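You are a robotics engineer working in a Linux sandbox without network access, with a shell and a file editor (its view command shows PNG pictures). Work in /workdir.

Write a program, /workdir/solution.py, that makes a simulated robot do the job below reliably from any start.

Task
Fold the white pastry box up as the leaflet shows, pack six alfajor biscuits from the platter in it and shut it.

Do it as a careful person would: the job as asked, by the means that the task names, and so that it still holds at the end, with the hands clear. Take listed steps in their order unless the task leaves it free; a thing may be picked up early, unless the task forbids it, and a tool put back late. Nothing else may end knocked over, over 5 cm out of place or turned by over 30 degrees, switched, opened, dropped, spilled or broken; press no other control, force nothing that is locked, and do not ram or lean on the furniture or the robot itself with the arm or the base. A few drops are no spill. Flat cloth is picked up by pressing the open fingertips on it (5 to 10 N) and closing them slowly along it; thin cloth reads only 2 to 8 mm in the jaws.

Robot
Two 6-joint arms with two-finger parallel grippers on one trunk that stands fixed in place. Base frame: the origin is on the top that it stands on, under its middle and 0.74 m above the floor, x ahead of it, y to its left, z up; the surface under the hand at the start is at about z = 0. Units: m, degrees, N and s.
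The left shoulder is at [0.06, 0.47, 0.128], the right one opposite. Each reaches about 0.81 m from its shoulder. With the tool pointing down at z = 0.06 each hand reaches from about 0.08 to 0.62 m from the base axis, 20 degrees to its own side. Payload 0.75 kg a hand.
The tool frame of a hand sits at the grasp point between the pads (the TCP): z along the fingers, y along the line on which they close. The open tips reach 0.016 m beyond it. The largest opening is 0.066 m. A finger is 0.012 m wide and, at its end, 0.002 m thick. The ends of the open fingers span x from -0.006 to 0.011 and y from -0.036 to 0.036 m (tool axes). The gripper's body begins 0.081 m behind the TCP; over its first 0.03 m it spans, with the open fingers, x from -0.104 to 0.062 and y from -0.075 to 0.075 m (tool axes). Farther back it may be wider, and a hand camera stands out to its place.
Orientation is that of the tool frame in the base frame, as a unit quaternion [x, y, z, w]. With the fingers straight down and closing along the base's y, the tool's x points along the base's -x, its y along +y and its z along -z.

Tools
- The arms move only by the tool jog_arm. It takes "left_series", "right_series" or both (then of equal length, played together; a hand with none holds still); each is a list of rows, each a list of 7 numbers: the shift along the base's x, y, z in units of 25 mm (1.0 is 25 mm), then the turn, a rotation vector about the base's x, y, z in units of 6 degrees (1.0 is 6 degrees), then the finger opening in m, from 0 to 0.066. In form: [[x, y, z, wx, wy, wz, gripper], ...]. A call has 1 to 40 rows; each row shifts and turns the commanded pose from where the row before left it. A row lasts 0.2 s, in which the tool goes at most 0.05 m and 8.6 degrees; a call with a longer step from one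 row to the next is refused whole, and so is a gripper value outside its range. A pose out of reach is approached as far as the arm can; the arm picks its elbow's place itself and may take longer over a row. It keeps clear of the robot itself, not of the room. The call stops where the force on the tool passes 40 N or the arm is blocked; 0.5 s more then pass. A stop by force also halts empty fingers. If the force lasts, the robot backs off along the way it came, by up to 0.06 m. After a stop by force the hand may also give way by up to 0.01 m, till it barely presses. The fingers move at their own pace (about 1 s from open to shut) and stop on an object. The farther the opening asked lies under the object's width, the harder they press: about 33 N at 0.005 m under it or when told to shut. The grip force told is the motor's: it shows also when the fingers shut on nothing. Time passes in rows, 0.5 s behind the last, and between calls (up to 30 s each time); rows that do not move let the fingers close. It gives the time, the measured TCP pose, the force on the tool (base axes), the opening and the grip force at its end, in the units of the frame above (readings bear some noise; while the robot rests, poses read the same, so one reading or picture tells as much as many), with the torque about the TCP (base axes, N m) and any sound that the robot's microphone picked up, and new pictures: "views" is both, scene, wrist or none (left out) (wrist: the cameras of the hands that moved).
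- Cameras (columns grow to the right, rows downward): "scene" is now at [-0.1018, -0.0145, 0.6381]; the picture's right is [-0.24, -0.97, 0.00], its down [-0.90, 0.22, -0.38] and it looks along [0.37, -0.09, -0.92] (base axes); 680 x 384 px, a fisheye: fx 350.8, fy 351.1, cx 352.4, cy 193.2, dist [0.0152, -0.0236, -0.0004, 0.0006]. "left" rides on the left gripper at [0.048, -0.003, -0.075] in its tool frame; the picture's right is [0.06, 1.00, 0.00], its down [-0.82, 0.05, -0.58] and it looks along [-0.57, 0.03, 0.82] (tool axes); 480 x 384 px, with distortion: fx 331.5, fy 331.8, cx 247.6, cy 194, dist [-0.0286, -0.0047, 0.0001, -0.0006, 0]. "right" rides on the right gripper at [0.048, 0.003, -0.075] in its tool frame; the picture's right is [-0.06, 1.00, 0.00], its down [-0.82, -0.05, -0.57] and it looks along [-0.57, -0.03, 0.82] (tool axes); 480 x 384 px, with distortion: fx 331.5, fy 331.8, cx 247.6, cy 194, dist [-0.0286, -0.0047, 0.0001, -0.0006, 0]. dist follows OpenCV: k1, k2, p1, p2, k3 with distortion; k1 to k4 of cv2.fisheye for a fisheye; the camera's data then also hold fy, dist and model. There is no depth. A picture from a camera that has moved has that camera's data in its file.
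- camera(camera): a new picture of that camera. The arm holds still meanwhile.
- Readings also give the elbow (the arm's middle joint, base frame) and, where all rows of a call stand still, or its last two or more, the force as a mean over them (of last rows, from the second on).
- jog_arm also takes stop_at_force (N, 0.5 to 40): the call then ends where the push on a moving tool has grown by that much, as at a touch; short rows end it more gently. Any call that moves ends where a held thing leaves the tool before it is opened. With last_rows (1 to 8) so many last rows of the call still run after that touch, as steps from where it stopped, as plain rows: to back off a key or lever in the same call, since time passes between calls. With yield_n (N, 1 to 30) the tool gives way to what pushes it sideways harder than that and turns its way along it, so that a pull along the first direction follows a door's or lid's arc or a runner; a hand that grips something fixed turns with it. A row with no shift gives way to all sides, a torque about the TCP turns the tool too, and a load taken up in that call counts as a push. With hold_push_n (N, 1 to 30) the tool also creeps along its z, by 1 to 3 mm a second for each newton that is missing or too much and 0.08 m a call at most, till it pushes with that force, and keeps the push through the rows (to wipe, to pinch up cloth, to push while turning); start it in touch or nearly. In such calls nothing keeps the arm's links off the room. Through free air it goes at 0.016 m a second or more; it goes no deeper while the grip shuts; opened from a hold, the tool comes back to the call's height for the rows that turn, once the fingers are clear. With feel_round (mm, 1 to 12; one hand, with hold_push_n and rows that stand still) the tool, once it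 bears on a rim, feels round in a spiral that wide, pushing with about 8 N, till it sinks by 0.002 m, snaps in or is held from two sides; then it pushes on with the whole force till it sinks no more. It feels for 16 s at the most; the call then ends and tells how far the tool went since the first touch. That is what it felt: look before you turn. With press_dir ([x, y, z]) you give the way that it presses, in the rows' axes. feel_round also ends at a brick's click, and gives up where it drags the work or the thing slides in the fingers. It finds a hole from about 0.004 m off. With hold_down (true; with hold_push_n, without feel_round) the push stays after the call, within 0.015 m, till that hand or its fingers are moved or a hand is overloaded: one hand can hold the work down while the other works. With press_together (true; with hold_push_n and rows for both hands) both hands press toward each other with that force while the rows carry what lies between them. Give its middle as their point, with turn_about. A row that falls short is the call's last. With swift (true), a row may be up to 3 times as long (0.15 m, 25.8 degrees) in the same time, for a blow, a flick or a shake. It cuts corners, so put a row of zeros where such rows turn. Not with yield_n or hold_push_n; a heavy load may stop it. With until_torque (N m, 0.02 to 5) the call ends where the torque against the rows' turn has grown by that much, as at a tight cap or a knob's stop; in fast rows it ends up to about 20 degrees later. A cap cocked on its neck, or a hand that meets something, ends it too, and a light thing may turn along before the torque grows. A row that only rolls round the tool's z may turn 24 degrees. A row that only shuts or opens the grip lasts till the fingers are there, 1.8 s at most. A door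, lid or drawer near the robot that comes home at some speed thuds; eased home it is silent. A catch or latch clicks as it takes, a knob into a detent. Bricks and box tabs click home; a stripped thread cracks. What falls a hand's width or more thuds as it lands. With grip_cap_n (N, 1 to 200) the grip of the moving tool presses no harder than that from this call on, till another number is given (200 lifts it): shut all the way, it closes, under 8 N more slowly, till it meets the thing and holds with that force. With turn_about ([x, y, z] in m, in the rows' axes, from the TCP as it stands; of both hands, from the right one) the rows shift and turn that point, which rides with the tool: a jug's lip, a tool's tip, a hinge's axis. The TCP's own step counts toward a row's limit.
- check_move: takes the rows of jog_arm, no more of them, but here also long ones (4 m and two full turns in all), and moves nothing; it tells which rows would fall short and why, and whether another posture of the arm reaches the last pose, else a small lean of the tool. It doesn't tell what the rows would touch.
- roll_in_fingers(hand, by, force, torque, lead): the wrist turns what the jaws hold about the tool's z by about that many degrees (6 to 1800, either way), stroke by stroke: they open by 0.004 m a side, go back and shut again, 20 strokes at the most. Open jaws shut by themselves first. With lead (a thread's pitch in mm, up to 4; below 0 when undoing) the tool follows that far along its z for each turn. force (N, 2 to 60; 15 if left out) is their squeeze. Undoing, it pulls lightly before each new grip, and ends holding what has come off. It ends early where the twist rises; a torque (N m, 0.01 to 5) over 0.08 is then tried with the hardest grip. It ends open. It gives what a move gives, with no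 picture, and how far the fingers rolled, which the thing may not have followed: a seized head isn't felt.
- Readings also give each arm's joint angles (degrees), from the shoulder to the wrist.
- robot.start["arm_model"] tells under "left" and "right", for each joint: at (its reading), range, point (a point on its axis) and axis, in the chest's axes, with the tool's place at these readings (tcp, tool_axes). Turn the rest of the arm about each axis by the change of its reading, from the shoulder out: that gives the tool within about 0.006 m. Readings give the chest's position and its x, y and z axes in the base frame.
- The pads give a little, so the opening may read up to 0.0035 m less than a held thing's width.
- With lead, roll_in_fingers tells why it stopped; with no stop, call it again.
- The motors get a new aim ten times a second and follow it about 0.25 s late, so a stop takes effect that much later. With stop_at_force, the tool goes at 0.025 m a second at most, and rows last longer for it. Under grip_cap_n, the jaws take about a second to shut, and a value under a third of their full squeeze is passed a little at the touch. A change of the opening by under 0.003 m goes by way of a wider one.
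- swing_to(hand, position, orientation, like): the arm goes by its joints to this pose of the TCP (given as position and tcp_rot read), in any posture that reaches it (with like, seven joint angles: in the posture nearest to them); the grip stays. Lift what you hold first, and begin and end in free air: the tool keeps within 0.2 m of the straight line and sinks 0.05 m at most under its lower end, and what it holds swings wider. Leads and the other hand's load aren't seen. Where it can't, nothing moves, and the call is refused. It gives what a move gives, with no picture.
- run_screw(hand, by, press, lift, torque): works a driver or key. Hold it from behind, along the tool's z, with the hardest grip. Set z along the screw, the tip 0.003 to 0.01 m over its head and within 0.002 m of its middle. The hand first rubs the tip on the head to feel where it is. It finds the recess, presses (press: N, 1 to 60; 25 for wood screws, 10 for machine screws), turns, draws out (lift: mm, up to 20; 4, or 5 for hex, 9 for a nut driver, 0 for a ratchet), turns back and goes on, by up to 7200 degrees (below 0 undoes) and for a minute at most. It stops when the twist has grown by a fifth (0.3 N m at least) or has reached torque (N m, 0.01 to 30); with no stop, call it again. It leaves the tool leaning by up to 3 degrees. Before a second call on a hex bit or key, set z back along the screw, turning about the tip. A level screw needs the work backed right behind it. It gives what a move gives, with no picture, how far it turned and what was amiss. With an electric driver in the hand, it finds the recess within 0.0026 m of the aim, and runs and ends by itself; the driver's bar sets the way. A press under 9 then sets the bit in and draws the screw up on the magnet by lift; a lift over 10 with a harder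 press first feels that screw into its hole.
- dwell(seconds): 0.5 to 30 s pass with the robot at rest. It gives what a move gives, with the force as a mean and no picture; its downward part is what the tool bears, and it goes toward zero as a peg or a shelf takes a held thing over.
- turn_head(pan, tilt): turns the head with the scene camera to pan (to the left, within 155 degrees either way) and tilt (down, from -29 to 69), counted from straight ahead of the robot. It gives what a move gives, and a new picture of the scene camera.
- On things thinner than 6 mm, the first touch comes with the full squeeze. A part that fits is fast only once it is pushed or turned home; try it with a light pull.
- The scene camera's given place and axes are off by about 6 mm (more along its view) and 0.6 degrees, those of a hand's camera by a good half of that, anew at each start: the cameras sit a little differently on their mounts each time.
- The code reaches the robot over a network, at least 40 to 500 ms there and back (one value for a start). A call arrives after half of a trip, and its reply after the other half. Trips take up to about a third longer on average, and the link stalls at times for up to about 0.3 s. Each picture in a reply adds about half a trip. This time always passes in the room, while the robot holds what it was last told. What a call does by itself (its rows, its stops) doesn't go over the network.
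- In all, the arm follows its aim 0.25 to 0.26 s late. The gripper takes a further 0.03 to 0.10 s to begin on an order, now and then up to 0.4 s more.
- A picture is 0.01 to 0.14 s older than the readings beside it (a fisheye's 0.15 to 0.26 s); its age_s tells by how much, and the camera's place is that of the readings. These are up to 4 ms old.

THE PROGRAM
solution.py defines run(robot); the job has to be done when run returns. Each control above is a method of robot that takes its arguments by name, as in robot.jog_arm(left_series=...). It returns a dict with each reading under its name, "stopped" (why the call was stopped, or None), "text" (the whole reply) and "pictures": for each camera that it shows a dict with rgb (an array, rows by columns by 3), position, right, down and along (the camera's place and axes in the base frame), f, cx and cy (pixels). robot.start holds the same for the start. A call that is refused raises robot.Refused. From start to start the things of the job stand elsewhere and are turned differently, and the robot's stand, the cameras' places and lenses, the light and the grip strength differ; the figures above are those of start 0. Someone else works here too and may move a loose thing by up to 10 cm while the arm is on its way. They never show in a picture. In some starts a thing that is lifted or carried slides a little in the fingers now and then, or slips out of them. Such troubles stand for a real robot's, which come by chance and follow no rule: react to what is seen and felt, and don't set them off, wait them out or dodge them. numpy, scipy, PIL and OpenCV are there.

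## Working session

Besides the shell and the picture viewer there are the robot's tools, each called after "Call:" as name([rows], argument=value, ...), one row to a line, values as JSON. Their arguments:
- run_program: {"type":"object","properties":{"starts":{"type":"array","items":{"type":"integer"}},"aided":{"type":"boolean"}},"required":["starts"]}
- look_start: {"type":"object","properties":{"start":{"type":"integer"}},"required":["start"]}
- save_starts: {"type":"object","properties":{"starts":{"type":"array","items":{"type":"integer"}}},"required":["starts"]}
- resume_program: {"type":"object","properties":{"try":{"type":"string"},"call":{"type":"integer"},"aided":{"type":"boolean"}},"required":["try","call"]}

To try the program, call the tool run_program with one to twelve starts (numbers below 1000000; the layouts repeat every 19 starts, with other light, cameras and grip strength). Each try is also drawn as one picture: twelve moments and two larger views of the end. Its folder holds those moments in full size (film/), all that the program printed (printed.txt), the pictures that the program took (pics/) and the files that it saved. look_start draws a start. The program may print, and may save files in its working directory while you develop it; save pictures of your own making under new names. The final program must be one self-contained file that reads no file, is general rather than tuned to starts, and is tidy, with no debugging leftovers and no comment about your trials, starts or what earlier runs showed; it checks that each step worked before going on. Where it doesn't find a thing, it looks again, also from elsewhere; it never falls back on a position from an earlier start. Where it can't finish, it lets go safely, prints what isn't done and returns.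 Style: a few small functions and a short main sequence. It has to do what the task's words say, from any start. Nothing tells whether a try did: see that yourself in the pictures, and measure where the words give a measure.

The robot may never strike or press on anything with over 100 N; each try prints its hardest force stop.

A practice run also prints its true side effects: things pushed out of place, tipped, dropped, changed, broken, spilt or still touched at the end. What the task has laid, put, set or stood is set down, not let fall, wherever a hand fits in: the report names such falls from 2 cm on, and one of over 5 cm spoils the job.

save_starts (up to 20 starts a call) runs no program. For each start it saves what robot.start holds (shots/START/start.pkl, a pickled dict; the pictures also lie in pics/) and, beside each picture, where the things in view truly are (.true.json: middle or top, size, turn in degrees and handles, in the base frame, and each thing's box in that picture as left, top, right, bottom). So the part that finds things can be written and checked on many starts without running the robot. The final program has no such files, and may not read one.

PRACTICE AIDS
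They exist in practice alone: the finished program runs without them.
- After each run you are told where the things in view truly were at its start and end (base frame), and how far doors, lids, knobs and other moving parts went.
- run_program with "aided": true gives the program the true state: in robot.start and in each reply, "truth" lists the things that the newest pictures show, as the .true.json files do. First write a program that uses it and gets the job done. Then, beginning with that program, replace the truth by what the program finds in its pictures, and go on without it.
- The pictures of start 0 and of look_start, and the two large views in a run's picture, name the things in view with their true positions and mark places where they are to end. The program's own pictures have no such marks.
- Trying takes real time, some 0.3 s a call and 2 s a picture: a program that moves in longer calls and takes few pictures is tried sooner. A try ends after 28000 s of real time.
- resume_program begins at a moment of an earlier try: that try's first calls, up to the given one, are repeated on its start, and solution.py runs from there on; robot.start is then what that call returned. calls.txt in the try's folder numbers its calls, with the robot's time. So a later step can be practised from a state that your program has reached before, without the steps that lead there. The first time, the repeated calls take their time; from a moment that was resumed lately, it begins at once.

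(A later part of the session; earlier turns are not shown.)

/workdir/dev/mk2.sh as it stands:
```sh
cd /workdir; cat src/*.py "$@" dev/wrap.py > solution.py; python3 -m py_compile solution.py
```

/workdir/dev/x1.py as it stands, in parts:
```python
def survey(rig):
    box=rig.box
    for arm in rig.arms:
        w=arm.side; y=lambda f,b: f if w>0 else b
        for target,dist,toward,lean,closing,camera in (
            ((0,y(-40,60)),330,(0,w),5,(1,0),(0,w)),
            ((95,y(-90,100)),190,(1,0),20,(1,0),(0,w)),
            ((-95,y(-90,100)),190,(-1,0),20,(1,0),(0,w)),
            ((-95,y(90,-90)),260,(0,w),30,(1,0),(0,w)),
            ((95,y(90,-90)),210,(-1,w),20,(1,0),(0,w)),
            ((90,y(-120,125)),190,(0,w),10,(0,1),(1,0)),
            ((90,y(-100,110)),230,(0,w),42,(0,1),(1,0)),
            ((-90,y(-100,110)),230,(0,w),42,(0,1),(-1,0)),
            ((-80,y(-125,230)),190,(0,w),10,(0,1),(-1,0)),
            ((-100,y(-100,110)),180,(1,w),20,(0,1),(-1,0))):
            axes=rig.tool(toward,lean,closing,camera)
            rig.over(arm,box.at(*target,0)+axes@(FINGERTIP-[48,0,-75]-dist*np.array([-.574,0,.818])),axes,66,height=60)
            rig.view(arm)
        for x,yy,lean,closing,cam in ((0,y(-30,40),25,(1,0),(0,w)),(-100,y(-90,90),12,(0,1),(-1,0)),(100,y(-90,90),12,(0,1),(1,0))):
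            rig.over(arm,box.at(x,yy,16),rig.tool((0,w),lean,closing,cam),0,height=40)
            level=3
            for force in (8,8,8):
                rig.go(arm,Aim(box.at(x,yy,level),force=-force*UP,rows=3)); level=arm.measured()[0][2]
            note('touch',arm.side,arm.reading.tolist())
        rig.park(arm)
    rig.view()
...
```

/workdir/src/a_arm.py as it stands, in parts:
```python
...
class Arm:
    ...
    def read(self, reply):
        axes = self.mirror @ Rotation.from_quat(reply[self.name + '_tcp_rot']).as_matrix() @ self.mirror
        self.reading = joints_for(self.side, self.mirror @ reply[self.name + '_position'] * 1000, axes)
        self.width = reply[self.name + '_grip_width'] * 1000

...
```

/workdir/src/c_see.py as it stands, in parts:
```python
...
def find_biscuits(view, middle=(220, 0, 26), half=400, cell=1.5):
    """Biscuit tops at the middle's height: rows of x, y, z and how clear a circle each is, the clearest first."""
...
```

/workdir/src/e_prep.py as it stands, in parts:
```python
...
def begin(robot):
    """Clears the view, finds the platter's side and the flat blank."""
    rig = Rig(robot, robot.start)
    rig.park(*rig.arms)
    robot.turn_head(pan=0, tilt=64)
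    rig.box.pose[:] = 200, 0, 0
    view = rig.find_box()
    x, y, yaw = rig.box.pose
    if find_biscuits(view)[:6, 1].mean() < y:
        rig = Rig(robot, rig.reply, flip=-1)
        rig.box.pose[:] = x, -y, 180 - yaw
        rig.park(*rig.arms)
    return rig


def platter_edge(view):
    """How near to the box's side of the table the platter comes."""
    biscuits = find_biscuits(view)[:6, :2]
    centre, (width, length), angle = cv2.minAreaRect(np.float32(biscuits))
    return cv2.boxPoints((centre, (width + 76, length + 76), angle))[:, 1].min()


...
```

```bash
cd /workdir; python3 - <<'E'
s=open('src/e_prep.py').read()
s=s.replace("""    if find_biscuits(view)[:6, 1].mean() < y:""","""    if np.median(find_biscuits(view)[:5, 1]) < y:""")
s=s.replace("""    biscuits = find_biscuits(view)[:6, :2]
    centre, (width, length), angle = cv2.minAreaRect(np.float32(biscuits))
""","""    biscuits = find_biscuits(view)[:6]
    biscuits = biscuits[biscuits[:, 3] > .6 * biscuits[0, 3], :2]
    centre, (width, length), angle = cv2.minAreaRect(np.float32(biscuits))
""")
open('src/e_prep.py','w').write(s)
s=open('dev/x1.py').read().replace("(100,y(-90,90),12,(0,1),(1,0))","(60,y(-10,90),12,(0,1),(1,0))"); open('dev/x1.py','w').write(s)
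E
bash dev/mk2.sh dev/x1.py; time python3 dev/fake2.py $(seq 0 18) 2>&1 | cut -c1-200 | grep -v '^  [ F]  ' | grep -v 'begin>park'
```

```text
== start 0 time 212 calls 98
== start 1 time 176 calls 82
== start 2 time 196 calls 90
== start 3 time 177 calls 82
== start 4 time 212 calls 98
== start 5 time 195 calls 90
== start 6 time 194 calls 90
== start 7 time 213 calls 98
== start 8 time 178 calls 82
== start 9 time 212 calls 98
== start 10 time 176 calls 82
== start 11 time 177 calls 82
== start 12 time 176 calls 82
== start 13 time 217 calls 99
== start 14 time 176 calls 82
== start 15 time 176 calls 82
== start 16 time 212 calls 98
== start 17 time 214 calls 98
== start 18 time 216 calls 99
real	1m43.167s
user	1m37.225s
sys	0m1.758s
```

Call:
run_program(starts=[0,4,7,9,13,18,16,17,14,5], aided=true)

```text
start 0: the program ran to its end; ended at 14 s after 6 calls; force stops 1, the hardest at 44 N; side effects: wj box right side is still touched; picture: runs/042_start0/film.png
truly, at the start (base frame, m): white pastry box middle [0.152, -0.103, 0.002], turned 86.0 degrees; alfajor biscuit middle [0.182, 0.134, 0.017], turned 107.0 degrees; white pastry box inside top [0.15, -0.102, 0.003], turned 86.0 degrees; alfajor biscuit middle [0.098, 0.199, 0.017], turned -103.0 degrees; alfajor biscuit middle [0.107, 0.125, 0.017], turned -153.0 degrees; alfajor biscuit middle [0.247, 0.217, 0.017], turned 57.0 degrees; alfajor biscuit middle [0.256, 0.143, 0.017], turned 7.0 degrees; alfajor biscuit middle [0.173, 0.208, 0.017], turned 157.0 degrees; white pastry box right front ear middle [0.252, 0.004, 0.002], turned to -0.0 degrees (shut 90.0, open 0.0); white pastry box wall top middle [0.271, -0.112, 0.002], turned to -0.0 degrees (shut 90.0, open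 0.0); white pastry box inner wall middle [0.299, -0.114, 0.002], turned to -0.0 degrees (shut 90.0, open 0.0); white pastry box front wall middle [0.243, -0.109, 0.002], turned to -0.0 degrees (shut 90.0, open 0.0); white pastry box right side middle [0.16, 0.011, 0.002], turned to -0.0 degrees (shut 90.0, open 0.0); platter middle [0.177, 0.171, 0.006], turned 97.0 degrees; white pastry box left front ear middle [0.235, -0.223, 0.002], turned to -0.0 degrees (shut 90.0, open 0.0); white pastry box right back ear middle [0.069, 0.018, 0.002], turned to 0.0 degrees (shut 90.0, open 0.0)
truly, at the end (base frame, m): white pastry box middle [0.152, -0.104, 0.002], turned 86.0 degrees; alfajor biscuit middle [0.182, 0.134, 0.017], turned 107.0 degrees; white pastry box inside top [0.15, -0.104, 0.003], turned 86.0 degrees; alfajor biscuit middle [0.098, 0.199, 0.017], turned -103.0 degrees; alfajor biscuit middle [0.107, 0.125, 0.017], turned -153.0 degrees; alfajor biscuit middle [0.173, 0.208, 0.017], turned 157.0 degrees; white pastry box right side middle [0.16, 0.01, 0.002], turned to 0.0 degrees (shut 90.0, open 0.0); white pastry box left side middle [0.143, -0.218, 0.002], turned to 0.0 degrees (shut 90.0, open 0.0); white pastry box left back ear middle [0.052, -0.211, 0.002], turned to 0.2 degrees (shut 90.0, open 0.0); white pastry box right front ear middle [0.253, 0.003, 0.002], turned to 0.0 degrees (shut 90.0, open 0.0); white pastry box right back ear middle [0.069, 0.017, 0.002], turned to 0.1 degrees (shut 90.0, open 0.0); white pastry box left front ear middle [0.236, -0.224, 0.002], turned to 0.1 degrees (shut 90.0, open 0.0); white pastry box back wall middle [0.06, -0.097, 0.002], turned to 0.0 degrees (shut 90.0, open 0.0); white pastry box front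 wall middle [0.243, -0.111, 0.002], turned to 0.1 degrees (shut 90.0, open 0.0); white pastry box wall top middle [0.272, -0.113, 0.002], turned to -0.0 degrees (shut 90.0, open 0.0); white pastry box left lid wing middle [-0.037, -0.193, 0.002], turned to -0.0 degrees (shut 90.0, open 0.0)
truly, parts that move: white pastry box right front ear turns from 90 (shut) to 0 (open) degrees: -0 at the start, -0 to -0 on the way, 0 at the end; white pastry box wall top turns from 90 (shut) to 0 (open) degrees: -0 at the start, -0 to -0 on the way, -0 at the end; white pastry box inner wall turns from 90 (shut) to 0 (open) degrees: -0 at the start, -0 to -0 on the way, -0 at the end; white pastry box front wall turns from 90 (shut) to 0 (open) degrees: -0 at the start, -0 to 0.1 on the way, 0.1 at the end; white pastry box right side turns from 90 (shut) to 0 (open) degrees: -0 at the start, -0 to -0 on the way, 0 at the end; white pastry box left front ear turns from 90 (shut) to 0 (open) degrees: -0 at the start, -0 to 0.1 on the way, 0.1 at the end; white pastry box right back ear turns from 90 (shut) to 0 (open) degrees: 0 at the start, 0 to 0.1 on the way, 0.1 at the end; white pastry box left side turns from 90 (shut) to 0 (open) degrees: -0 at the start, -0 to -0 on the way, 0 at the end
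Traceback (most recent call last):
  File "solution.py", line 817, in run
    try: _run(w)
         ~~~~^^^
  File "solution.py", line 713, in run
    bring_box(rig,FOLDING_PLACE)
    ~~~~~~~~~^^^^^^^^^^^^^^^^^^^
  File "solution.py", line 680, in bring_box
    drag(rig, poses, spots)
    ~~~~^^^^^^^^^^^^^^^^^^^
  File "solution.py", line 654, in drag
    rig.together({arm: [Aim(place(arm, box.pose), force=-force * UP, rows=3)] for arm in rig.arms})
    ~~~~~~~~~~~~^^^^^^^^^^^^^^^^^^^^^^^^^^^^^^^^^^^^^^^^^^^^^^^^^^^^^^^^^^^^^^^^^^^^^^^^^^^^^^^^^^^
  File "solution.py", line 551, in together
    self.play({arm: arm.path(*aims[arm], step=step, swing=swing) for arm in aims}, **options)
    ~~~~~~~~~^^^^^^^^^^^^^^^^^^^^^^^^^^^^^^^^^^^^^^^^^^^^^^^^^^^^^^^^^^^^^^^^^^^^^^^^^^^^^^^^
  File "solution.py", line 786, in _play
    try: _play0(G,paths,free,**k)
         ~~~~~~^^^^^^^^^^^^^^^^^^
  File "solution.py", line 543, in play
    raise Trouble(stop)
<run_path>.Trouble: stopped in row 3 (right hand): the force on the tool passed its limit at 44 N (the readings are from after the stop); the commanded pose is now the measured one

start 4: the program ran to its end; ended at 234 s after 100 calls; force stops 0; side effects: none; picture: runs/042_start4/film.png
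truly, at the start (base frame, m): white pastry box middle [0.165, -0.12, 0.002], turned 79.0 degrees; alfajor biscuit middle [0.172, 0.21, 0.017], turned 141.0 degrees; white pastry box inside top [0.163, -0.119, 0.003], turned 79.0 degrees; alfajor biscuit middle [0.246, 0.198, 0.017], turned 41.0 degrees; alfajor biscuit middle [0.097, 0.221, 0.017], turned -119.0 degrees; alfajor biscuit middle [0.234, 0.125, 0.017], turned -9.0 degrees; alfajor biscuit middle [0.086, 0.148, 0.017], turned -169.0 degrees; alfajor biscuit middle [0.16, 0.136, 0.017], turned 91.0 degrees; white pastry box left front ear middle [0.234, -0.249, 0.002], turned to -0.0 degrees (shut 90.0, open 0.0); platter middle [0.166, 0.173, 0.006], turned 81.0 degrees; white pastry box inner wall middle [0.31, -0.148, 0.002], turned to -0.0 degrees (shut 90.0, open 0.0); white pastry box wall top middle [0.283, -0.142, 0.002], turned to -0.0 degrees (shut 90.0, open 0.0); white pastry box left side middle [0.143, -0.232, 0.002], turned to -0.0 degrees (shut 90.0, open 0.0); white pastry box front wall middle [0.255, -0.137, 0.002], turned to -0.0 degrees (shut 90.0, open 0.0)
truly, at the end (base frame, m): white pastry box middle [0.198, -0.145, 0.002], turned 178.0 degrees; alfajor biscuit middle [0.172, 0.21, 0.017], turned 141.0 degrees; white pastry box inside top [0.198, -0.147, 0.003], turned 178.0 degrees; alfajor biscuit middle [0.246, 0.198, 0.017], turned 41.0 degrees; alfajor biscuit middle [0.097, 0.221, 0.017], turned -119.0 degrees; alfajor biscuit middle [0.234, 0.125, 0.017], turned -9.0 degrees; alfajor biscuit middle [0.086, 0.148, 0.017], turned -169.0 degrees; alfajor biscuit middle [0.16, 0.136, 0.017], turned 91.0 degrees; white pastry box lid middle [0.191, -0.323, 0.002],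 turned to -0.0 degrees (shut 90.0, open 0.0); white pastry box lid flap middle [0.188, -0.405, 0.002], turned to 0.0 degrees (shut 90.0, open 0.0); white pastry box back wall middle [0.194, -0.237, 0.002], turned to 0.0 degrees (shut 90.0, open 0.0); white pastry box right lid wing middle [0.088, -0.322, 0.002], turned to 0.2 degrees (shut 90.0, open 0.0); white pastry box left lid wing middle [0.294, -0.331, 0.002], turned to 0.1 degrees (shut 90.0, open 0.0); white pastry box right back ear middle [0.081, -0.232, 0.002], turned to 0.6 degrees (shut 90.0, open 0.0); white pastry box left back ear middle [0.308, -0.241, 0.002], turned to 0.4 degrees (shut 90.0, open 0.0); white pastry box right side middle [0.084, -0.141, 0.002], turned to 0.3 degrees (shut 90.0, open 0.0)
truly, parts that move: white pastry box left front ear turns from 90 (shut) to 0 (open) degrees: -0 at the start, -0.1 to 0.3 on the way, 0 at the end; white pastry box inner wall turns from 90 (shut) to 0 (open) degrees: -0 at the start, -0 to 0.1 on the way, 0.1 at the end; white pastry box wall top turns from 90 (shut) to 0 (open) degrees: -0 at the start, -0 to 0.2 on the way, 0.2 at the end; white pastry box left side turns from 90 (shut) to 0 (open) degrees: -0 at the start, -0.1 to 0.3 on the way, 0.1 at the end; white pastry box front wall turns from 90 (shut) to 0 (open) degrees: -0 at the start, -0 to 0.2 on the way, 0.1 at the end; white pastry box left back ear turns from 90 (shut) to 0 (open) degrees: 0 at the start, 0 to 0.4 on the way, 0.4 at the end; white pastry box right side turns from 90 (shut) to 0 (open) degrees: -0 at the start, -0 to 0.3 on the way, 0.3 at the end; white pastry box right front ear turns from 90 (shut) to 0 (open) degrees: -0 at the start, -0 to 0.3 on the way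, 0.2 at the end
Traceback (most recent call last):
  File "solution.py", line 817, in run
    try: _run(w)
         ~~~~^^^
  File "solution.py", line 714, in run
    survey(rig)
    ~~~~~~^^^^^
  File "solution.py", line 701, in survey
    rig.over(arm,box.at(*target,0)+axes@(FINGERTIP-[48,0,-75]-dist*np.array([-.574,0,.818])),axes,66,height=60)
    ~~~~~~~~^^^^^^^^^^^^^^^^^^^^^^^^^^^^^^^^^^^^^^^^^^^^^^^^^^^^^^^^^^^^^^^^^^^^^^^^^^^^^^^^^^^^^^^^^^^^^^^^^^^
  File "solution.py", line 574, in over
    self.go(arm, *self.travel(arm, place, axes, opening, height), step=35, swing=8, free=True)
    ~~~~~~~^^^^^^^^^^^^^^^^^^^^^^^^^^^^^^^^^^^^^^^^^^^^^^^^^^^^^^^^^^^^^^^^^^^^^^^^^^^^^^^^^^^
  File "solution.py", line 548, in go
    self.play({arm: arm.path(*aims, step=step, swing=swing)}, **options)
    ~~~~~~~~~^^^^^^^^^^^^^^^^^^^^^^^^^^^^^^^^^^^^^^^^^^^^^^^^^^^^^^^^^^^
  File "solution.py", line 786, in _play
    try: _play0(G,paths,free,**k)
         ~~~~~~^^^^^^^^^^^^^^^^^^
  File "solution.py", line 543, in play
    raise Trouble(stop)
<run_path>.Trouble: right hand out of reach, approached as far as the arm can

start 7: the program ran to its end; ended at 221 s after 102 calls; force stops 0; side effects: none; picture: runs/042_start7/film.png
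truly, at the start (base frame, m): white pastry box middle [0.213, -0.088, 0.002], turned 65.0 degrees; alfajor biscuit middle [0.264, 0.184, 0.017], turned -2.0 degrees; white pastry box inside top [0.212, -0.088, 0.003], turned 65.0 degrees; alfajor biscuit middle [0.189, 0.186, 0.017], turned 98.0 degrees; alfajor biscuit middle [0.117, 0.263, 0.017], turned -112.0 degrees; alfajor biscuit middle [0.267, 0.258, 0.017], turned 48.0 degrees; alfajor biscuit middle [0.114, 0.189, 0.017], turned -162.0 degrees; alfajor biscuit middle [0.192, 0.26, 0.017], turned 148.0 degrees; white pastry box left front ear middle [0.249, -0.231, 0.002], turned to -0.0 degrees (shut 90.0, open 0.0); white pastry box inner wall middle [0.347, -0.151, 0.002], turned to -0.0 degrees (shut 90.0, open 0.0); platter middle [0.19, 0.223, 0.006], turned 88.0 degrees; white pastry box wall top middle [0.322, -0.139, 0.002], turned to -0.0 degrees (shut 90.0, open 0.0); white pastry box front wall middle [0.296, -0.127, 0.002], turned to -0.0 degrees (shut 90.0, open 0.0); white pastry box left side middle [0.165, -0.192, 0.002], turned to -0.0 degrees (shut 90.0, open 0.0)
truly, at the end (base frame, m): white pastry box middle [0.2, -0.141, 0.002], turned 178.0 degrees; alfajor biscuit middle [0.264, 0.184, 0.017], turned -2.0 degrees; white pastry box inside top [0.2, -0.142, 0.003], turned 178.0 degrees; alfajor biscuit middle [0.189, 0.186, 0.017], turned 98.0 degrees; alfajor biscuit middle [0.117, 0.263, 0.017], turned -112.0 degrees; alfajor biscuit middle [0.267, 0.258, 0.017], turned 48.0 degrees; alfajor biscuit middle [0.114, 0.189, 0.017], turned -162.0 degrees; alfajor biscuit middle [0.192, 0.26, 0.017], turned 148.0 degrees; white pastry box lid middle [0.195, -0.319, 0.002],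 turned to 0.1 degrees (shut 90.0, open 0.0); white pastry box lid flap middle [0.193, -0.401, 0.002], turned to 0.0 degrees (shut 90.0, open 0.0); white pastry box back wall middle [0.197, -0.232, 0.002], turned to 0.0 degrees (shut 90.0, open 0.0); white pastry box right lid wing middle [0.092, -0.319, 0.002], turned to 0.4 degrees (shut 90.0, open 0.0); white pastry box left lid wing middle [0.298, -0.325, 0.002], turned to 0.2 degrees (shut 90.0, open 0.0); white pastry box right back ear middle [0.083, -0.229, 0.002], turned to 0.2 degrees (shut 90.0, open 0.0); white pastry box left back ear middle [0.311, -0.235, 0.002], turned to 0.7 degrees (shut 90.0, open 0.0); platter middle [0.19, 0.223, 0.006], turned 88.0 degrees
truly, parts that move: white pastry box left front ear turns from 90 (shut) to 0 (open) degrees: -0 at the start, -0.1 to 0.3 on the way, 0 at the end; white pastry box inner wall turns from 90 (shut) to 0 (open) degrees: -0 at the start, -0 to -0 on the way, 0 at the end; white pastry box wall top turns from 90 (shut) to 0 (open) degrees: -0 at the start, -0 to 0.1 on the way, 0.1 at the end; white pastry box front wall turns from 90 (shut) to 0 (open) degrees: -0 at the start, -0 to 0.4 on the way, 0 at the end; white pastry box left side turns from 90 (shut) to 0 (open) degrees: -0 at the start, -0 to 0.3 on the way, 0 at the end; white pastry box right back ear turns from 90 (shut) to 0 (open) degrees: 0 at the start, 0 to 0.2 on the way, 0.2 at the end; white pastry box right side turns from 90 (shut) to 0 (open) degrees: -0 at the start, -0 to 0.3 on the way, 0.3 at the end; white pastry box left back ear turns from 90 (shut) to 0 (open) degrees: 0 at the start, 0 to 0.7 on the way, 0.7 at the end
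Traceback (most recent call last):
  File "solution.py", line 817, in run
    try: _run(w)
         ~~~~^^^
  File "solution.py", line 714, in run
    survey(rig)
    ~~~~~~^^^^^
  File "solution.py", line 701, in survey
    rig.over(arm,box.at(*target,0)+axes@(FINGERTIP-[48,0,-75]-dist*np.array([-.574,0,.818])),axes,66,height=60)
    ~~~~~~~~^^^^^^^^^^^^^^^^^^^^^^^^^^^^^^^^^^^^^^^^^^^^^^^^^^^^^^^^^^^^^^^^^^^^^^^^^^^^^^^^^^^^^^^^^^^^^^^^^^^
  File "solution.py", line 574, in over
    self.go(arm, *self.travel(arm, place, axes, opening, height), step=35, swing=8, free=True)
    ~~~~~~~^^^^^^^^^^^^^^^^^^^^^^^^^^^^^^^^^^^^^^^^^^^^^^^^^^^^^^^^^^^^^^^^^^^^^^^^^^^^^^^^^^^
  File "solution.py", line 548, in go
    self.play({arm: arm.path(*aims, step=step, swing=swing)}, **options)
    ~~~~~~~~~^^^^^^^^^^^^^^^^^^^^^^^^^^^^^^^^^^^^^^^^^^^^^^^^^^^^^^^^^^^
  File "solution.py", line 786, in _play
    try: _play0(G,paths,free,**k)
         ~~~~~~^^^^^^^^^^^^^^^^^^
  File "solution.py", line 543, in play
    raise Trouble(stop)
<run_path>.Trouble: right hand out of reach, approached as far as the arm can

start 9: the program ran to its end; ended at 129 s after 59 calls; force stops 0; side effects: none; picture: runs/042_start9/film.png
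truly, at the start (base frame, m): white pastry box middle [0.181, -0.048, 0.002], turned 80.0 degrees; alfajor biscuit middle [0.191, 0.271, 0.017], turned 151.0 degrees; white pastry box inside top [0.179, -0.048, 0.003], turned 80.0 degrees; alfajor biscuit middle [0.267, 0.198, 0.017], turned 1.0 degrees; alfajor biscuit middle [0.192, 0.197, 0.017], turned 101.0 degrees; alfajor biscuit middle [0.117, 0.196, 0.017], turned -159.0 degrees; alfajor biscuit middle [0.116, 0.27, 0.017], turned -109.0 degrees; alfajor biscuit middle [0.266, 0.272, 0.017], turned 51.0 degrees; white pastry box left front ear middle [0.253, -0.176, 0.002], turned to -0.0 degrees (shut 90.0, open 0.0); platter middle [0.191, 0.234, 0.006], turned 91.0 degrees; white pastry box left side middle [0.162, -0.161, 0.002], turned to -0.0 degrees (shut 90.0, open 0.0); white pastry box inner wall middle [0.327, -0.073, 0.002], turned to -0.0 degrees (shut 90.0, open 0.0)
truly, at the end (base frame, m): white pastry box middle [0.213, -0.134, 0.002], turned 174.0 degrees; alfajor biscuit middle [0.191, 0.271, 0.017], turned 151.0 degrees; white pastry box inside top [0.213, -0.136, 0.003], turned 174.0 degrees; alfajor biscuit middle [0.267, 0.198, 0.017], turned 1.0 degrees; alfajor biscuit middle [0.192, 0.197, 0.017], turned 101.0 degrees; alfajor biscuit middle [0.117, 0.196, 0.017], turned -159.0 degrees; alfajor biscuit middle [0.116, 0.27, 0.017], turned -109.0 degrees; alfajor biscuit middle [0.266, 0.272, 0.017], turned 51.0 degrees; white pastry box left lid wing middle [0.297, -0.325, 0.002], turned to 0.2 degrees (shut 90.0, open 0.0); platter middle [0.191, 0.234, 0.006], turned 91.0 degrees; white pastry box lid flap middle [0.186, -0.393, 0.002], turned to -0.0 degrees (shut 90.0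, open 0.0); white pastry box lid middle [0.195, -0.311, 0.002], turned to 0.1 degrees (shut 90.0, open 0.0); white pastry box left back ear middle [0.317, -0.237, 0.002], turned to 0.4 degrees (shut 90.0, open 0.0); white pastry box back wall middle [0.204, -0.225, 0.002], turned to -0.1 degrees (shut 90.0, open 0.0); white pastry box right lid wing middle [0.092, -0.304, 0.002], turned to 0.5 degrees (shut 90.0, open 0.0); white pastry box left side middle [0.327, -0.146, 0.002], turned to 0.2 degrees (shut 90.0, open 0.0)
truly, parts that move: white pastry box left front ear turns from 90 (shut) to 0 (open) degrees: -0 at the start, -0 to 0.4 on the way, 0.3 at the end; white pastry box left side turns from 90 (shut) to 0 (open) degrees: -0 at the start, -0 to 0.2 on the way, 0.2 at the end; white pastry box inner wall turns from 90 (shut) to 0 (open) degrees: -0 at the start, -0 to -0 on the way, -0 at the end; white pastry box right side turns from 90 (shut) to 0 (open) degrees: -0 at the start, -0 to 0.4 on the way, 0.3 at the end; white pastry box right front ear turns from 90 (shut) to 0 (open) degrees: -0 at the start, -0 to 0.1 on the way, 0.1 at the end; white pastry box right back ear turns from 90 (shut) to 0 (open) degrees: 0 at the start, 0 to 0.3 on the way, 0.3 at the end; white pastry box wall top turns from 90 (shut) to 0 (open) degrees: -0 at the start, -0 to -0 on the way, 0 at the end; white pastry box left back ear turns from 90 (shut) to 0 (open) degrees: 0 at the start, 0 to 0.5 on the way, 0.4 at the end
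Traceback (most recent call last):
  File "solution.py", line 817, in run
    try: _run(w)
         ~~~~^^^
  File "solution.py", line 713, in run
    bring_box(rig,FOLDING_PLACE)
    ~~~~~~~~~^^^^^^^^^^^^^^^^^^^
  File "solution.py", line 682, in bring_box
    raise Trouble('the box does not slide to the working place')
<run_path>.Trouble: the box does not slide to the working place

start 13: the program ran to its end; ended at 21 s after 10 calls; force stops 1, the hardest at 40 N; side effects: none; picture: runs/042_start13/film.png
truly, at the start (base frame, m): white pastry box middle [0.158, 0.119, 0.002], turned -115.0 degrees; alfajor biscuit middle [0.219, -0.205, 0.017], turned 58.0 degrees; white pastry box inside top [0.16, 0.119, 0.003], turned -115.0 degrees; alfajor biscuit middle [0.235, -0.132, 0.017], turned 8.0 degrees; alfajor biscuit middle [0.161, -0.117, 0.017], turned -92.0 degrees; alfajor biscuit middle [0.146, -0.189, 0.017], turned -42.0 degrees; alfajor biscuit middle [0.072, -0.173, 0.017], turned -142.0 degrees; alfajor biscuit middle [0.088, -0.101, 0.017], turned 168.0 degrees; white pastry box lid middle [0.32, 0.043, 0.002], turned to -0.0 degrees (shut 90.0, open 0.0); white pastry box right lid wing middle [0.279, -0.051, 0.002], turned to 0.0 degrees (shut 90.0, open 0.0); white pastry box back wall middle [0.241, 0.08, 0.002], turned to -0.0 degrees (shut 90.0, open 0.0); white pastry box lid flap middle [0.394, 0.009, 0.002], turned to 0.0 degrees (shut 90.0, open 0.0); white pastry box right back ear middle [0.193, -0.023, 0.002], turned to 0.0 degrees (shut 90.0, open 0.0); white pastry box left lid wing middle [0.366, 0.136, 0.002], turned to 0.0 degrees (shut 90.0, open 0.0); white pastry box left back ear middle [0.289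, 0.184, 0.002], turned to 0.0 degrees (shut 90.0, open 0.0); white pastry box right side middle [0.11, 0.016, 0.002], turned to -0.0 degrees (shut 90.0, open 0.0)
truly, at the end (base frame, m): white pastry box middle [0.123, 0.154, 0.002], turned -113.0 degrees; white pastry box inside top [0.125, 0.153, 0.003], turned -113.0 degrees; alfajor biscuit middle [0.235, -0.132, 0.017], turned 8.0 degrees; alfajor biscuit middle [0.146, -0.189, 0.017], turned -42.0 degrees; alfajor biscuit middle [0.072, -0.173, 0.017], turned -142.0 degrees; alfajor biscuit middle [0.088, -0.101, 0.017], turned 168.0 degrees; white pastry box left side middle [0.168, 0.259, 0.002], turned to 0.0 degrees (shut 90.0, open 0.0); white pastry box right side middle [0.079, 0.049, 0.002], turned to -0.0 degrees (shut 90.0, open 0.0); white pastry box left front ear middle [0.082, 0.295, 0.002], turned to 0.1 degrees (shut 90.0, open 0.0); white pastry box left back ear middle [0.252, 0.224, 0.002], turned to 0.6 degrees (shut 90.0, open 0.0); white pastry box right front ear middle [-0.006, 0.085, 0.002], turned to 0.3 degrees (shut 90.0, open 0.0); white pastry box back wall middle [0.208, 0.119, 0.002], turned to 0.0 degrees (shut 90.0, open 0.0); white pastry box front wall middle [0.039, 0.19, 0.002], turned to 0.1 degrees (shut 90.0, open 0.0); white pastry box wall top middle [0.013, 0.201, 0.002], turned to -0.0 degrees (shut 90.0, open 0.0); white pastry box right lid wing middle [0.251, -0.011, 0.002], turned to 0.0 degrees (shut 90.0, open 0.0); white pastry box inner wall middle [-0.013, 0.212, 0.002], turned to -0.0 degrees (shut 90.0, open 0.0)
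truly, parts that move: white pastry box lid turns from 90 (shut) to 0 (open) degrees: -0 at the start, -0 to -0 on the way, -0 at the end; white pastry box right lid wing turns from 90 (shut) to 0 (open) degrees: 0 at the start, 0 to 0 on the way, 0 at the end; white pastry box back wall turns from 90 (shut) to 0 (open) degrees: -0 at the start, -0 to 0.1 on the way, 0 at the end; white pastry box lid flap turns from 90 (shut) to 0 (open) degrees: 0 at the start, 0 to 0 on the way, 0 at the end; white pastry box right back ear turns from 90 (shut) to 0 (open) degrees: 0 at the start, 0 to 0.4 on the way, 0.4 at the end; white pastry box left lid wing turns from 90 (shut) to 0 (open) degrees: 0 at the start, 0 to 0 on the way, 0 at the end; white pastry box left back ear turns from 90 (shut) to 0 (open) degrees: 0 at the start, 0 to 0.6 on the way, 0.6 at the end; white pastry box right side turns from 90 (shut) to 0 (open) degrees: -0 at the start, -0 to -0 on the way, -0 at the end
Traceback (most recent call last):
  File "solution.py", line 817, in run
    try: _run(w)
         ~~~~^^^
  File "solution.py", line 713, in run
    bring_box(rig,FOLDING_PLACE)
    ~~~~~~~~~^^^^^^^^^^^^^^^^^^^
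  File "solution.py", line 680, in bring_box
    drag(rig, poses, spots)
    ~~~~^^^^^^^^^^^^^^^^^^^
  File "solution.py", line 657, in drag
    rig.together({arm: [Aim(place(arm, pose), force=-14 * UP + 6 * unit(place(arm, pose) - place(arm, last) + 1e-6), rows=rows)
    ~~~~~~~~~~~~^^^^^^^^^^^^^^^^^^^^^^^^^^^^^^^^^^^^^^^^^^^^^^^^^^^^^^^^^^^^^^^^^^^^^^^^^^^^^^^^^^^^^^^^^^^^^^^^^^^^^^^^^^^^^^^
  File "solution.py", line 551, in together
    self.play({arm: arm.path(*aims[arm], step=step, swing=swing) for arm in aims}, **options)
    ~~~~~~~~~^^^^^^^^^^^^^^^^^^^^^^^^^^^^^^^^^^^^^^^^^^^^^^^^^^^^^^^^^^^^^^^^^^^^^^^^^^^^^^^^
  File "solution.py", line 786, in _play
    try: _play0(G,paths,free,**k)
         ~~~~~~^^^^^^^^^^^^^^^^^^
  File "solution.py", line 543, in play
    raise Trouble(stop)
<run_path>.Trouble: stopped in row 9 (left hand): the force on the tool passed its limit at 40 N (the readings are from after the stop); the commanded pose is now the measured one

start 18: the program ran to its end; ended at 40 s after 18 calls; force stops 0; side effects: wj box is still touched; wj box back is still touched; picture: runs/042_start18/film.png
truly, at the start (base frame, m): white pastry box middle [0.145, 0.112, 0.002], turned -91.0 degrees; alfajor biscuit middle [0.14, -0.201, 0.017], turned -37.0 degrees; white pastry box inside top [0.147, 0.112, 0.003], turned -91.0 degrees; alfajor biscuit middle [0.223, -0.138, 0.017], turned 13.0 degrees; alfajor biscuit middle [0.149, -0.128, 0.017], turned -87.0 degrees; alfajor biscuit middle [0.075, -0.118, 0.017], turned 173.0 degrees; alfajor biscuit middle [0.214, -0.211, 0.017], turned 63.0 degrees; alfajor biscuit middle [0.065, -0.192, 0.017], turned -137.0 degrees; white pastry box right lid wing middle [0.324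, 0.005, 0.002], turned to 0.0 degrees (shut 90.0, open 0.0); white pastry box right back ear middle [0.233, -0.004, 0.002], turned to 0.0 degrees (shut 90.0, open 0.0); white pastry box lid middle [0.323, 0.108, 0.002], turned to -0.0 degrees (shut 90.0, open 0.0); white pastry box back wall middle [0.237, 0.11, 0.002], turned to -0.0 degrees (shut 90.0, open 0.0); white pastry box right side middle [0.142, -0.002, 0.002], turned to -0.0 degrees (shut 90.0, open 0.0); white pastry box lid flap middle [0.405, 0.106, 0.002], turned to 0.0 degrees (shut 90.0, open 0.0); pastry box leaflet middle [0.552, -0.037, 0.133], turned -81.0 degrees; platter middle [0.144, -0.165, 0.006], turned -97.0 degrees
truly, at the end (base frame, m): white pastry box middle [0.103, 0.148, 0.002], turned -75.0 degrees; alfajor biscuit middle [0.14, -0.201, 0.017], turned -37.0 degrees; white pastry box inside top [0.105, 0.148, 0.003], turned -75.0 degrees; alfajor biscuit middle [0.075, -0.118, 0.017], turned 173.0 degrees; alfajor biscuit middle [0.065, -0.192, 0.017], turned -137.0 degrees; white pastry box right side middle [0.133, 0.037, 0.002], turned to 0.1 degrees (shut 90.0, open 0.0); white pastry box left back ear middle [0.162, 0.281, 0.002], turned to 0.2 degrees (shut 90.0, open 0.0); white pastry box back wall middle [0.192, 0.171, 0.002], turned to 0.1 degrees (shut 90.0, open 0.0); white pastry box right front ear middle [0.044, 0.013, 0.002], turned to 0.3 degrees (shut 90.0, open 0.0); white pastry box left side middle [0.074, 0.258, 0.002], turned to 0.2 degrees (shut 90.0, open 0.0); white pastry box left lid wing middle [0.252, 0.294, 0.002], turned to 0.0 degrees (shut 90.0, open 0.0); white pastry box front wall middle [0.015, 0.124, 0.002], turned to 0.2 degrees (shut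 90.0, open 0.0); white pastry box right back ear middle [0.221, 0.061, 0.002], turned to 0.4 degrees (shut 90.0, open 0.0); white pastry box lid middle [0.276, 0.194, 0.002], turned to 0.0 degrees (shut 90.0, open 0.0); white pastry box wall top middle [-0.013, 0.116, 0.002], turned to 0.0 degrees (shut 90.0, open 0.0); white pastry box inner wall middle [-0.04, 0.109, 0.002], turned to 0.0 degrees (shut 90.0, open 0.0)
truly, parts that move: white pastry box right lid wing turns from 90 (shut) to 0 (open) degrees: 0 at the start, 0 to 0 on the way, 0 at the end; white pastry box right back ear turns from 90 (shut) to 0 (open) degrees: 0 at the start, 0 to 0.4 on the way, 0.4 at the end; white pastry box lid turns from 90 (shut) to 0 (open) degrees: -0 at the start, -0.1 to -0 on the way, 0 at the end; white pastry box back wall turns from 90 (shut) to 0 (open) degrees: -0 at the start, -0 to 0.1 on the way, 0.1 at the end; white pastry box right side turns from 90 (shut) to 0 (open) degrees: -0 at the start, -0 to 0.1 on the way, 0.1 at the end; white pastry box lid flap turns from 90 (shut) to 0 (open) degrees: 0 at the start, 0 to 0 on the way, 0 at the end; white pastry box left back ear turns from 90 (shut) to 0 (open) degrees: 0 at the start, 0 to 0.2 on the way, 0.2 at the end; white pastry box left lid wing turns from 90 (shut) to 0 (open) degrees: 0 at the start, 0 to 0 on the way, 0 at the end
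Traceback (most recent call last):
  File "solution.py", line 817, in run
    try: _run(w)
         ~~~~^^^
  File "solution.py", line 713, in run
    bring_box(rig,FOLDING_PLACE)
    ~~~~~~~~~^^^^^^^^^^^^^^^^^^^
  File "solution.py", line 680, in bring_box
    drag(rig, poses, spots)
    ~~~~^^^^^^^^^^^^^^^^^^^
  File "solution.py", line 657, in drag
    rig.together({arm: [Aim(place(arm, pose), force=-14 * UP + 6 * unit(place(arm, pose) - place(arm, last) + 1e-6), rows=rows)
    ~~~~~~~~~~~~^^^^^^^^^^^^^^^^^^^^^^^^^^^^^^^^^^^^^^^^^^^^^^^^^^^^^^^^^^^^^^^^^^^^^^^^^^^^^^^^^^^^^^^^^^^^^^^^^^^^^^^^^^^^^^^
  File "solution.py", line 551, in together
    self.play({arm: arm.path(*aims[arm], step=step, swing=swing) for arm in aims}, **options)
    ~~~~~~~~~^^^^^^^^^^^^^^^^^^^^^^^^^^^^^^^^^^^^^^^^^^^^^^^^^^^^^^^^^^^^^^^^^^^^^^^^^^^^^^^^
  File "solution.py", line 786, in _play
    try: _play0(G,paths,free,**k)
         ~~~~~~^^^^^^^^^^^^^^^^^^
  File "solution.py", line 543, in play
    raise Trouble(stop)
<run_path>.Trouble: right hand out of reach, approached as far as the arm can

start 16: the program ran to its end; ended at 152 s after 59 calls; force stops 0; side effects: none; picture: runs/042_start16/film.png
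truly, at the start (base frame, m): white pastry box middle [0.237, -0.117, 0.002], turned 83.0 degrees; alfajor biscuit middle [0.339, 0.098, 0.017], turned -2.0 degrees; white pastry box inside top [0.235, -0.116, 0.003], turned 83.0 degrees; alfajor biscuit middle [0.342, 0.172, 0.017], turned 48.0 degrees; alfajor biscuit middle [0.189, 0.104, 0.017], turned -162.0 degrees; alfajor biscuit middle [0.192, 0.178, 0.017], turned -112.0 degrees; alfajor biscuit middle [0.267, 0.175, 0.017], turned 148.0 degrees; alfajor biscuit middle [0.264, 0.101, 0.017], turned 98.0 degrees; white pastry box front wall middle [0.328, -0.128, 0.002], turned to -0.0 degrees (shut 90.0, open 0.0); white pastry box wall top middle [0.356, -0.131, 0.002], turned to -0.0 degrees (shut 90.0, open 0.0); white pastry box inner wall middle [0.384, -0.134, 0.002], turned to -0.0 degrees (shut 90.0, open 0.0); white pastry box right front ear middle [0.343, -0.014, 0.002], turned to -0.0 degrees (shut 90.0, open 0.0); white pastry box right side middle [0.251, -0.003, 0.002], turned to -0.0 degrees (shut 90.0, open 0.0); white pastry box left front ear middle [0.315, -0.241, 0.002], turned to -0.0 degrees (shut 90.0, open 0.0); platter middle [0.266, 0.138, 0.006], turned 88.0 degrees; white pastry box left side middle [0.223, -0.23, 0.002], turned to -0.0 degrees (shut 90.0, open 0.0)
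truly, at the end (base frame, m): white pastry box middle [0.203, -0.156, 0.002], turned 175.0 degrees; alfajor biscuit middle [0.339, 0.098, 0.017], turned -2.0 degrees; white pastry box inside top [0.202, -0.158, 0.003], turned 175.0 degrees; alfajor biscuit middle [0.342, 0.172, 0.017], turned 48.0 degrees; alfajor biscuit middle [0.189, 0.104, 0.017], turned -162.0 degrees; alfajor biscuit middle [0.192, 0.178, 0.017], turned -112.0 degrees; alfajor biscuit middle [0.267, 0.175, 0.017], turned 148.0 degrees; alfajor biscuit middle [0.264, 0.101, 0.017], turned 98.0 degrees; white pastry box left lid wing middle [0.29, -0.345, 0.002], turned to 0.2 degrees (shut 90.0, open 0.0); white pastry box lid middle [0.188, -0.334, 0.002], turned to 0.0 degrees (shut 90.0, open 0.0); white pastry box left back ear middle [0.309, -0.257, 0.002], turned to 0.3 degrees (shut 90.0, open 0.0); white pastry box lid flap middle [0.181, -0.416, 0.002], turned to 0.0 degrees (shut 90.0, open 0.0); platter middle [0.266, 0.138, 0.006], turned 88.0 degrees; white pastry box back wall middle [0.195, -0.248, 0.002], turned to -0.0 degrees (shut 90.0, open 0.0); white pastry box right lid wing middle [0.085, -0.328, 0.002], turned to 0.6 degrees (shut 90.0, open 0.0); white pastry box left side middle [0.316, -0.166, 0.002], turned to 0.3 degrees (shut 90.0, open 0.0)
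truly, parts that move: white pastry box front wall turns from 90 (shut) to 0 (open) degrees: -0 at the start, -0 to 0.8 on the way, -0 at the end; white pastry box wall top turns from 90 (shut) to 0 (open) degrees: -0 at the start, -0 to 0.2 on the way, 0.2 at the end; white pastry box inner wall turns from 90 (shut) to 0 (open) degrees: -0 at the start, -0 to 0.1 on the way, 0.1 at the end; white pastry box right front ear turns from 90 (shut) to 0 (open) degrees: -0 at the start, -0 to 0.4 on the way, 0.3 at the end; white pastry box right side turns from 90 (shut) to 0 (open) degrees: -0 at the start, -0 to 0.5 on the way, 0.5 at the end; white pastry box left front ear turns from 90 (shut) to 0 (open) degrees: -0 at the start, -0 to 0.2 on the way, 0.1 at the end; white pastry box left side turns from 90 (shut) to 0 (open) degrees: -0 at the start, -0 to 0.3 on the way, 0.3 at the end; white pastry box left back ear turns from 90 (shut) to 0 (open) degrees: 0 at the start, 0 to 0.3 on the way, 0.3 at the end
Traceback (most recent call last):
  File "solution.py", line 817, in run
    try: _run(w)
         ~~~~^^^
  File "solution.py", line 713, in run
    bring_box(rig,FOLDING_PLACE)
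    ~~~~~~~~~^^^^^^^^^^^^^^^^^^^
  File "solution.py", line 682, in bring_box
    raise Trouble('the box does not slide to the working place')
<run_path>.Trouble: the box does not slide to the working place

start 17: the program ran to its end; ended at 37 s after 16 calls; force stops 1, the hardest at 48 N; side effects: wj box is still touched; wj box right side is still touched; picture: runs/042_start17/film.png
truly, at the start (base frame, m): white pastry box middle [0.284, -0.103, 0.002], turned 66.0 degrees; alfajor biscuit middle [0.268, 0.125, 0.017], turned 89.0 degrees; white pastry box inside top [0.282, -0.102, 0.003], turned 66.0 degrees; alfajor biscuit middle [0.356, 0.183, 0.017], turned 39.0 degrees; alfajor biscuit middle [0.209, 0.212, 0.017], turned -121.0 degrees; alfajor biscuit middle [0.342, 0.11, 0.017], turned -11.0 degrees; alfajor biscuit middle [0.283, 0.198, 0.017], turned 139.0 degrees; alfajor biscuit middle [0.195, 0.14, 0.017], turned -171.0 degrees; white pastry box right side middle [0.331, 0.001, 0.002], turned to -0.0 degrees (shut 90.0, open 0.0); white pastry box right front ear middle [0.415, -0.037, 0.002], turned to -0.0 degrees (shut 90.0, open 0.0); white pastry box front wall middle [0.368, -0.141, 0.002], turned to -0.0 degrees (shut 90.0, open 0.0); white pastry box wall top middle [0.393, -0.152, 0.002], turned to -0.0 degrees (shut 90.0, open 0.0); white pastry box right back ear middle [0.247, 0.038, 0.002], turned to 0.0 degrees (shut 90.0, open 0.0); white pastry box inner wall middle [0.419, -0.164, 0.002], turned to -0.0 degrees (shut 90.0, open 0.0); white pastry box back wall middle [0.2, -0.065, 0.002], turned to -0.0 degrees (shut 90.0, open 0.0); white pastry box left side middle [0.237, -0.207, 0.002],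 turned to -0.0 degrees (shut 90.0, open 0.0)
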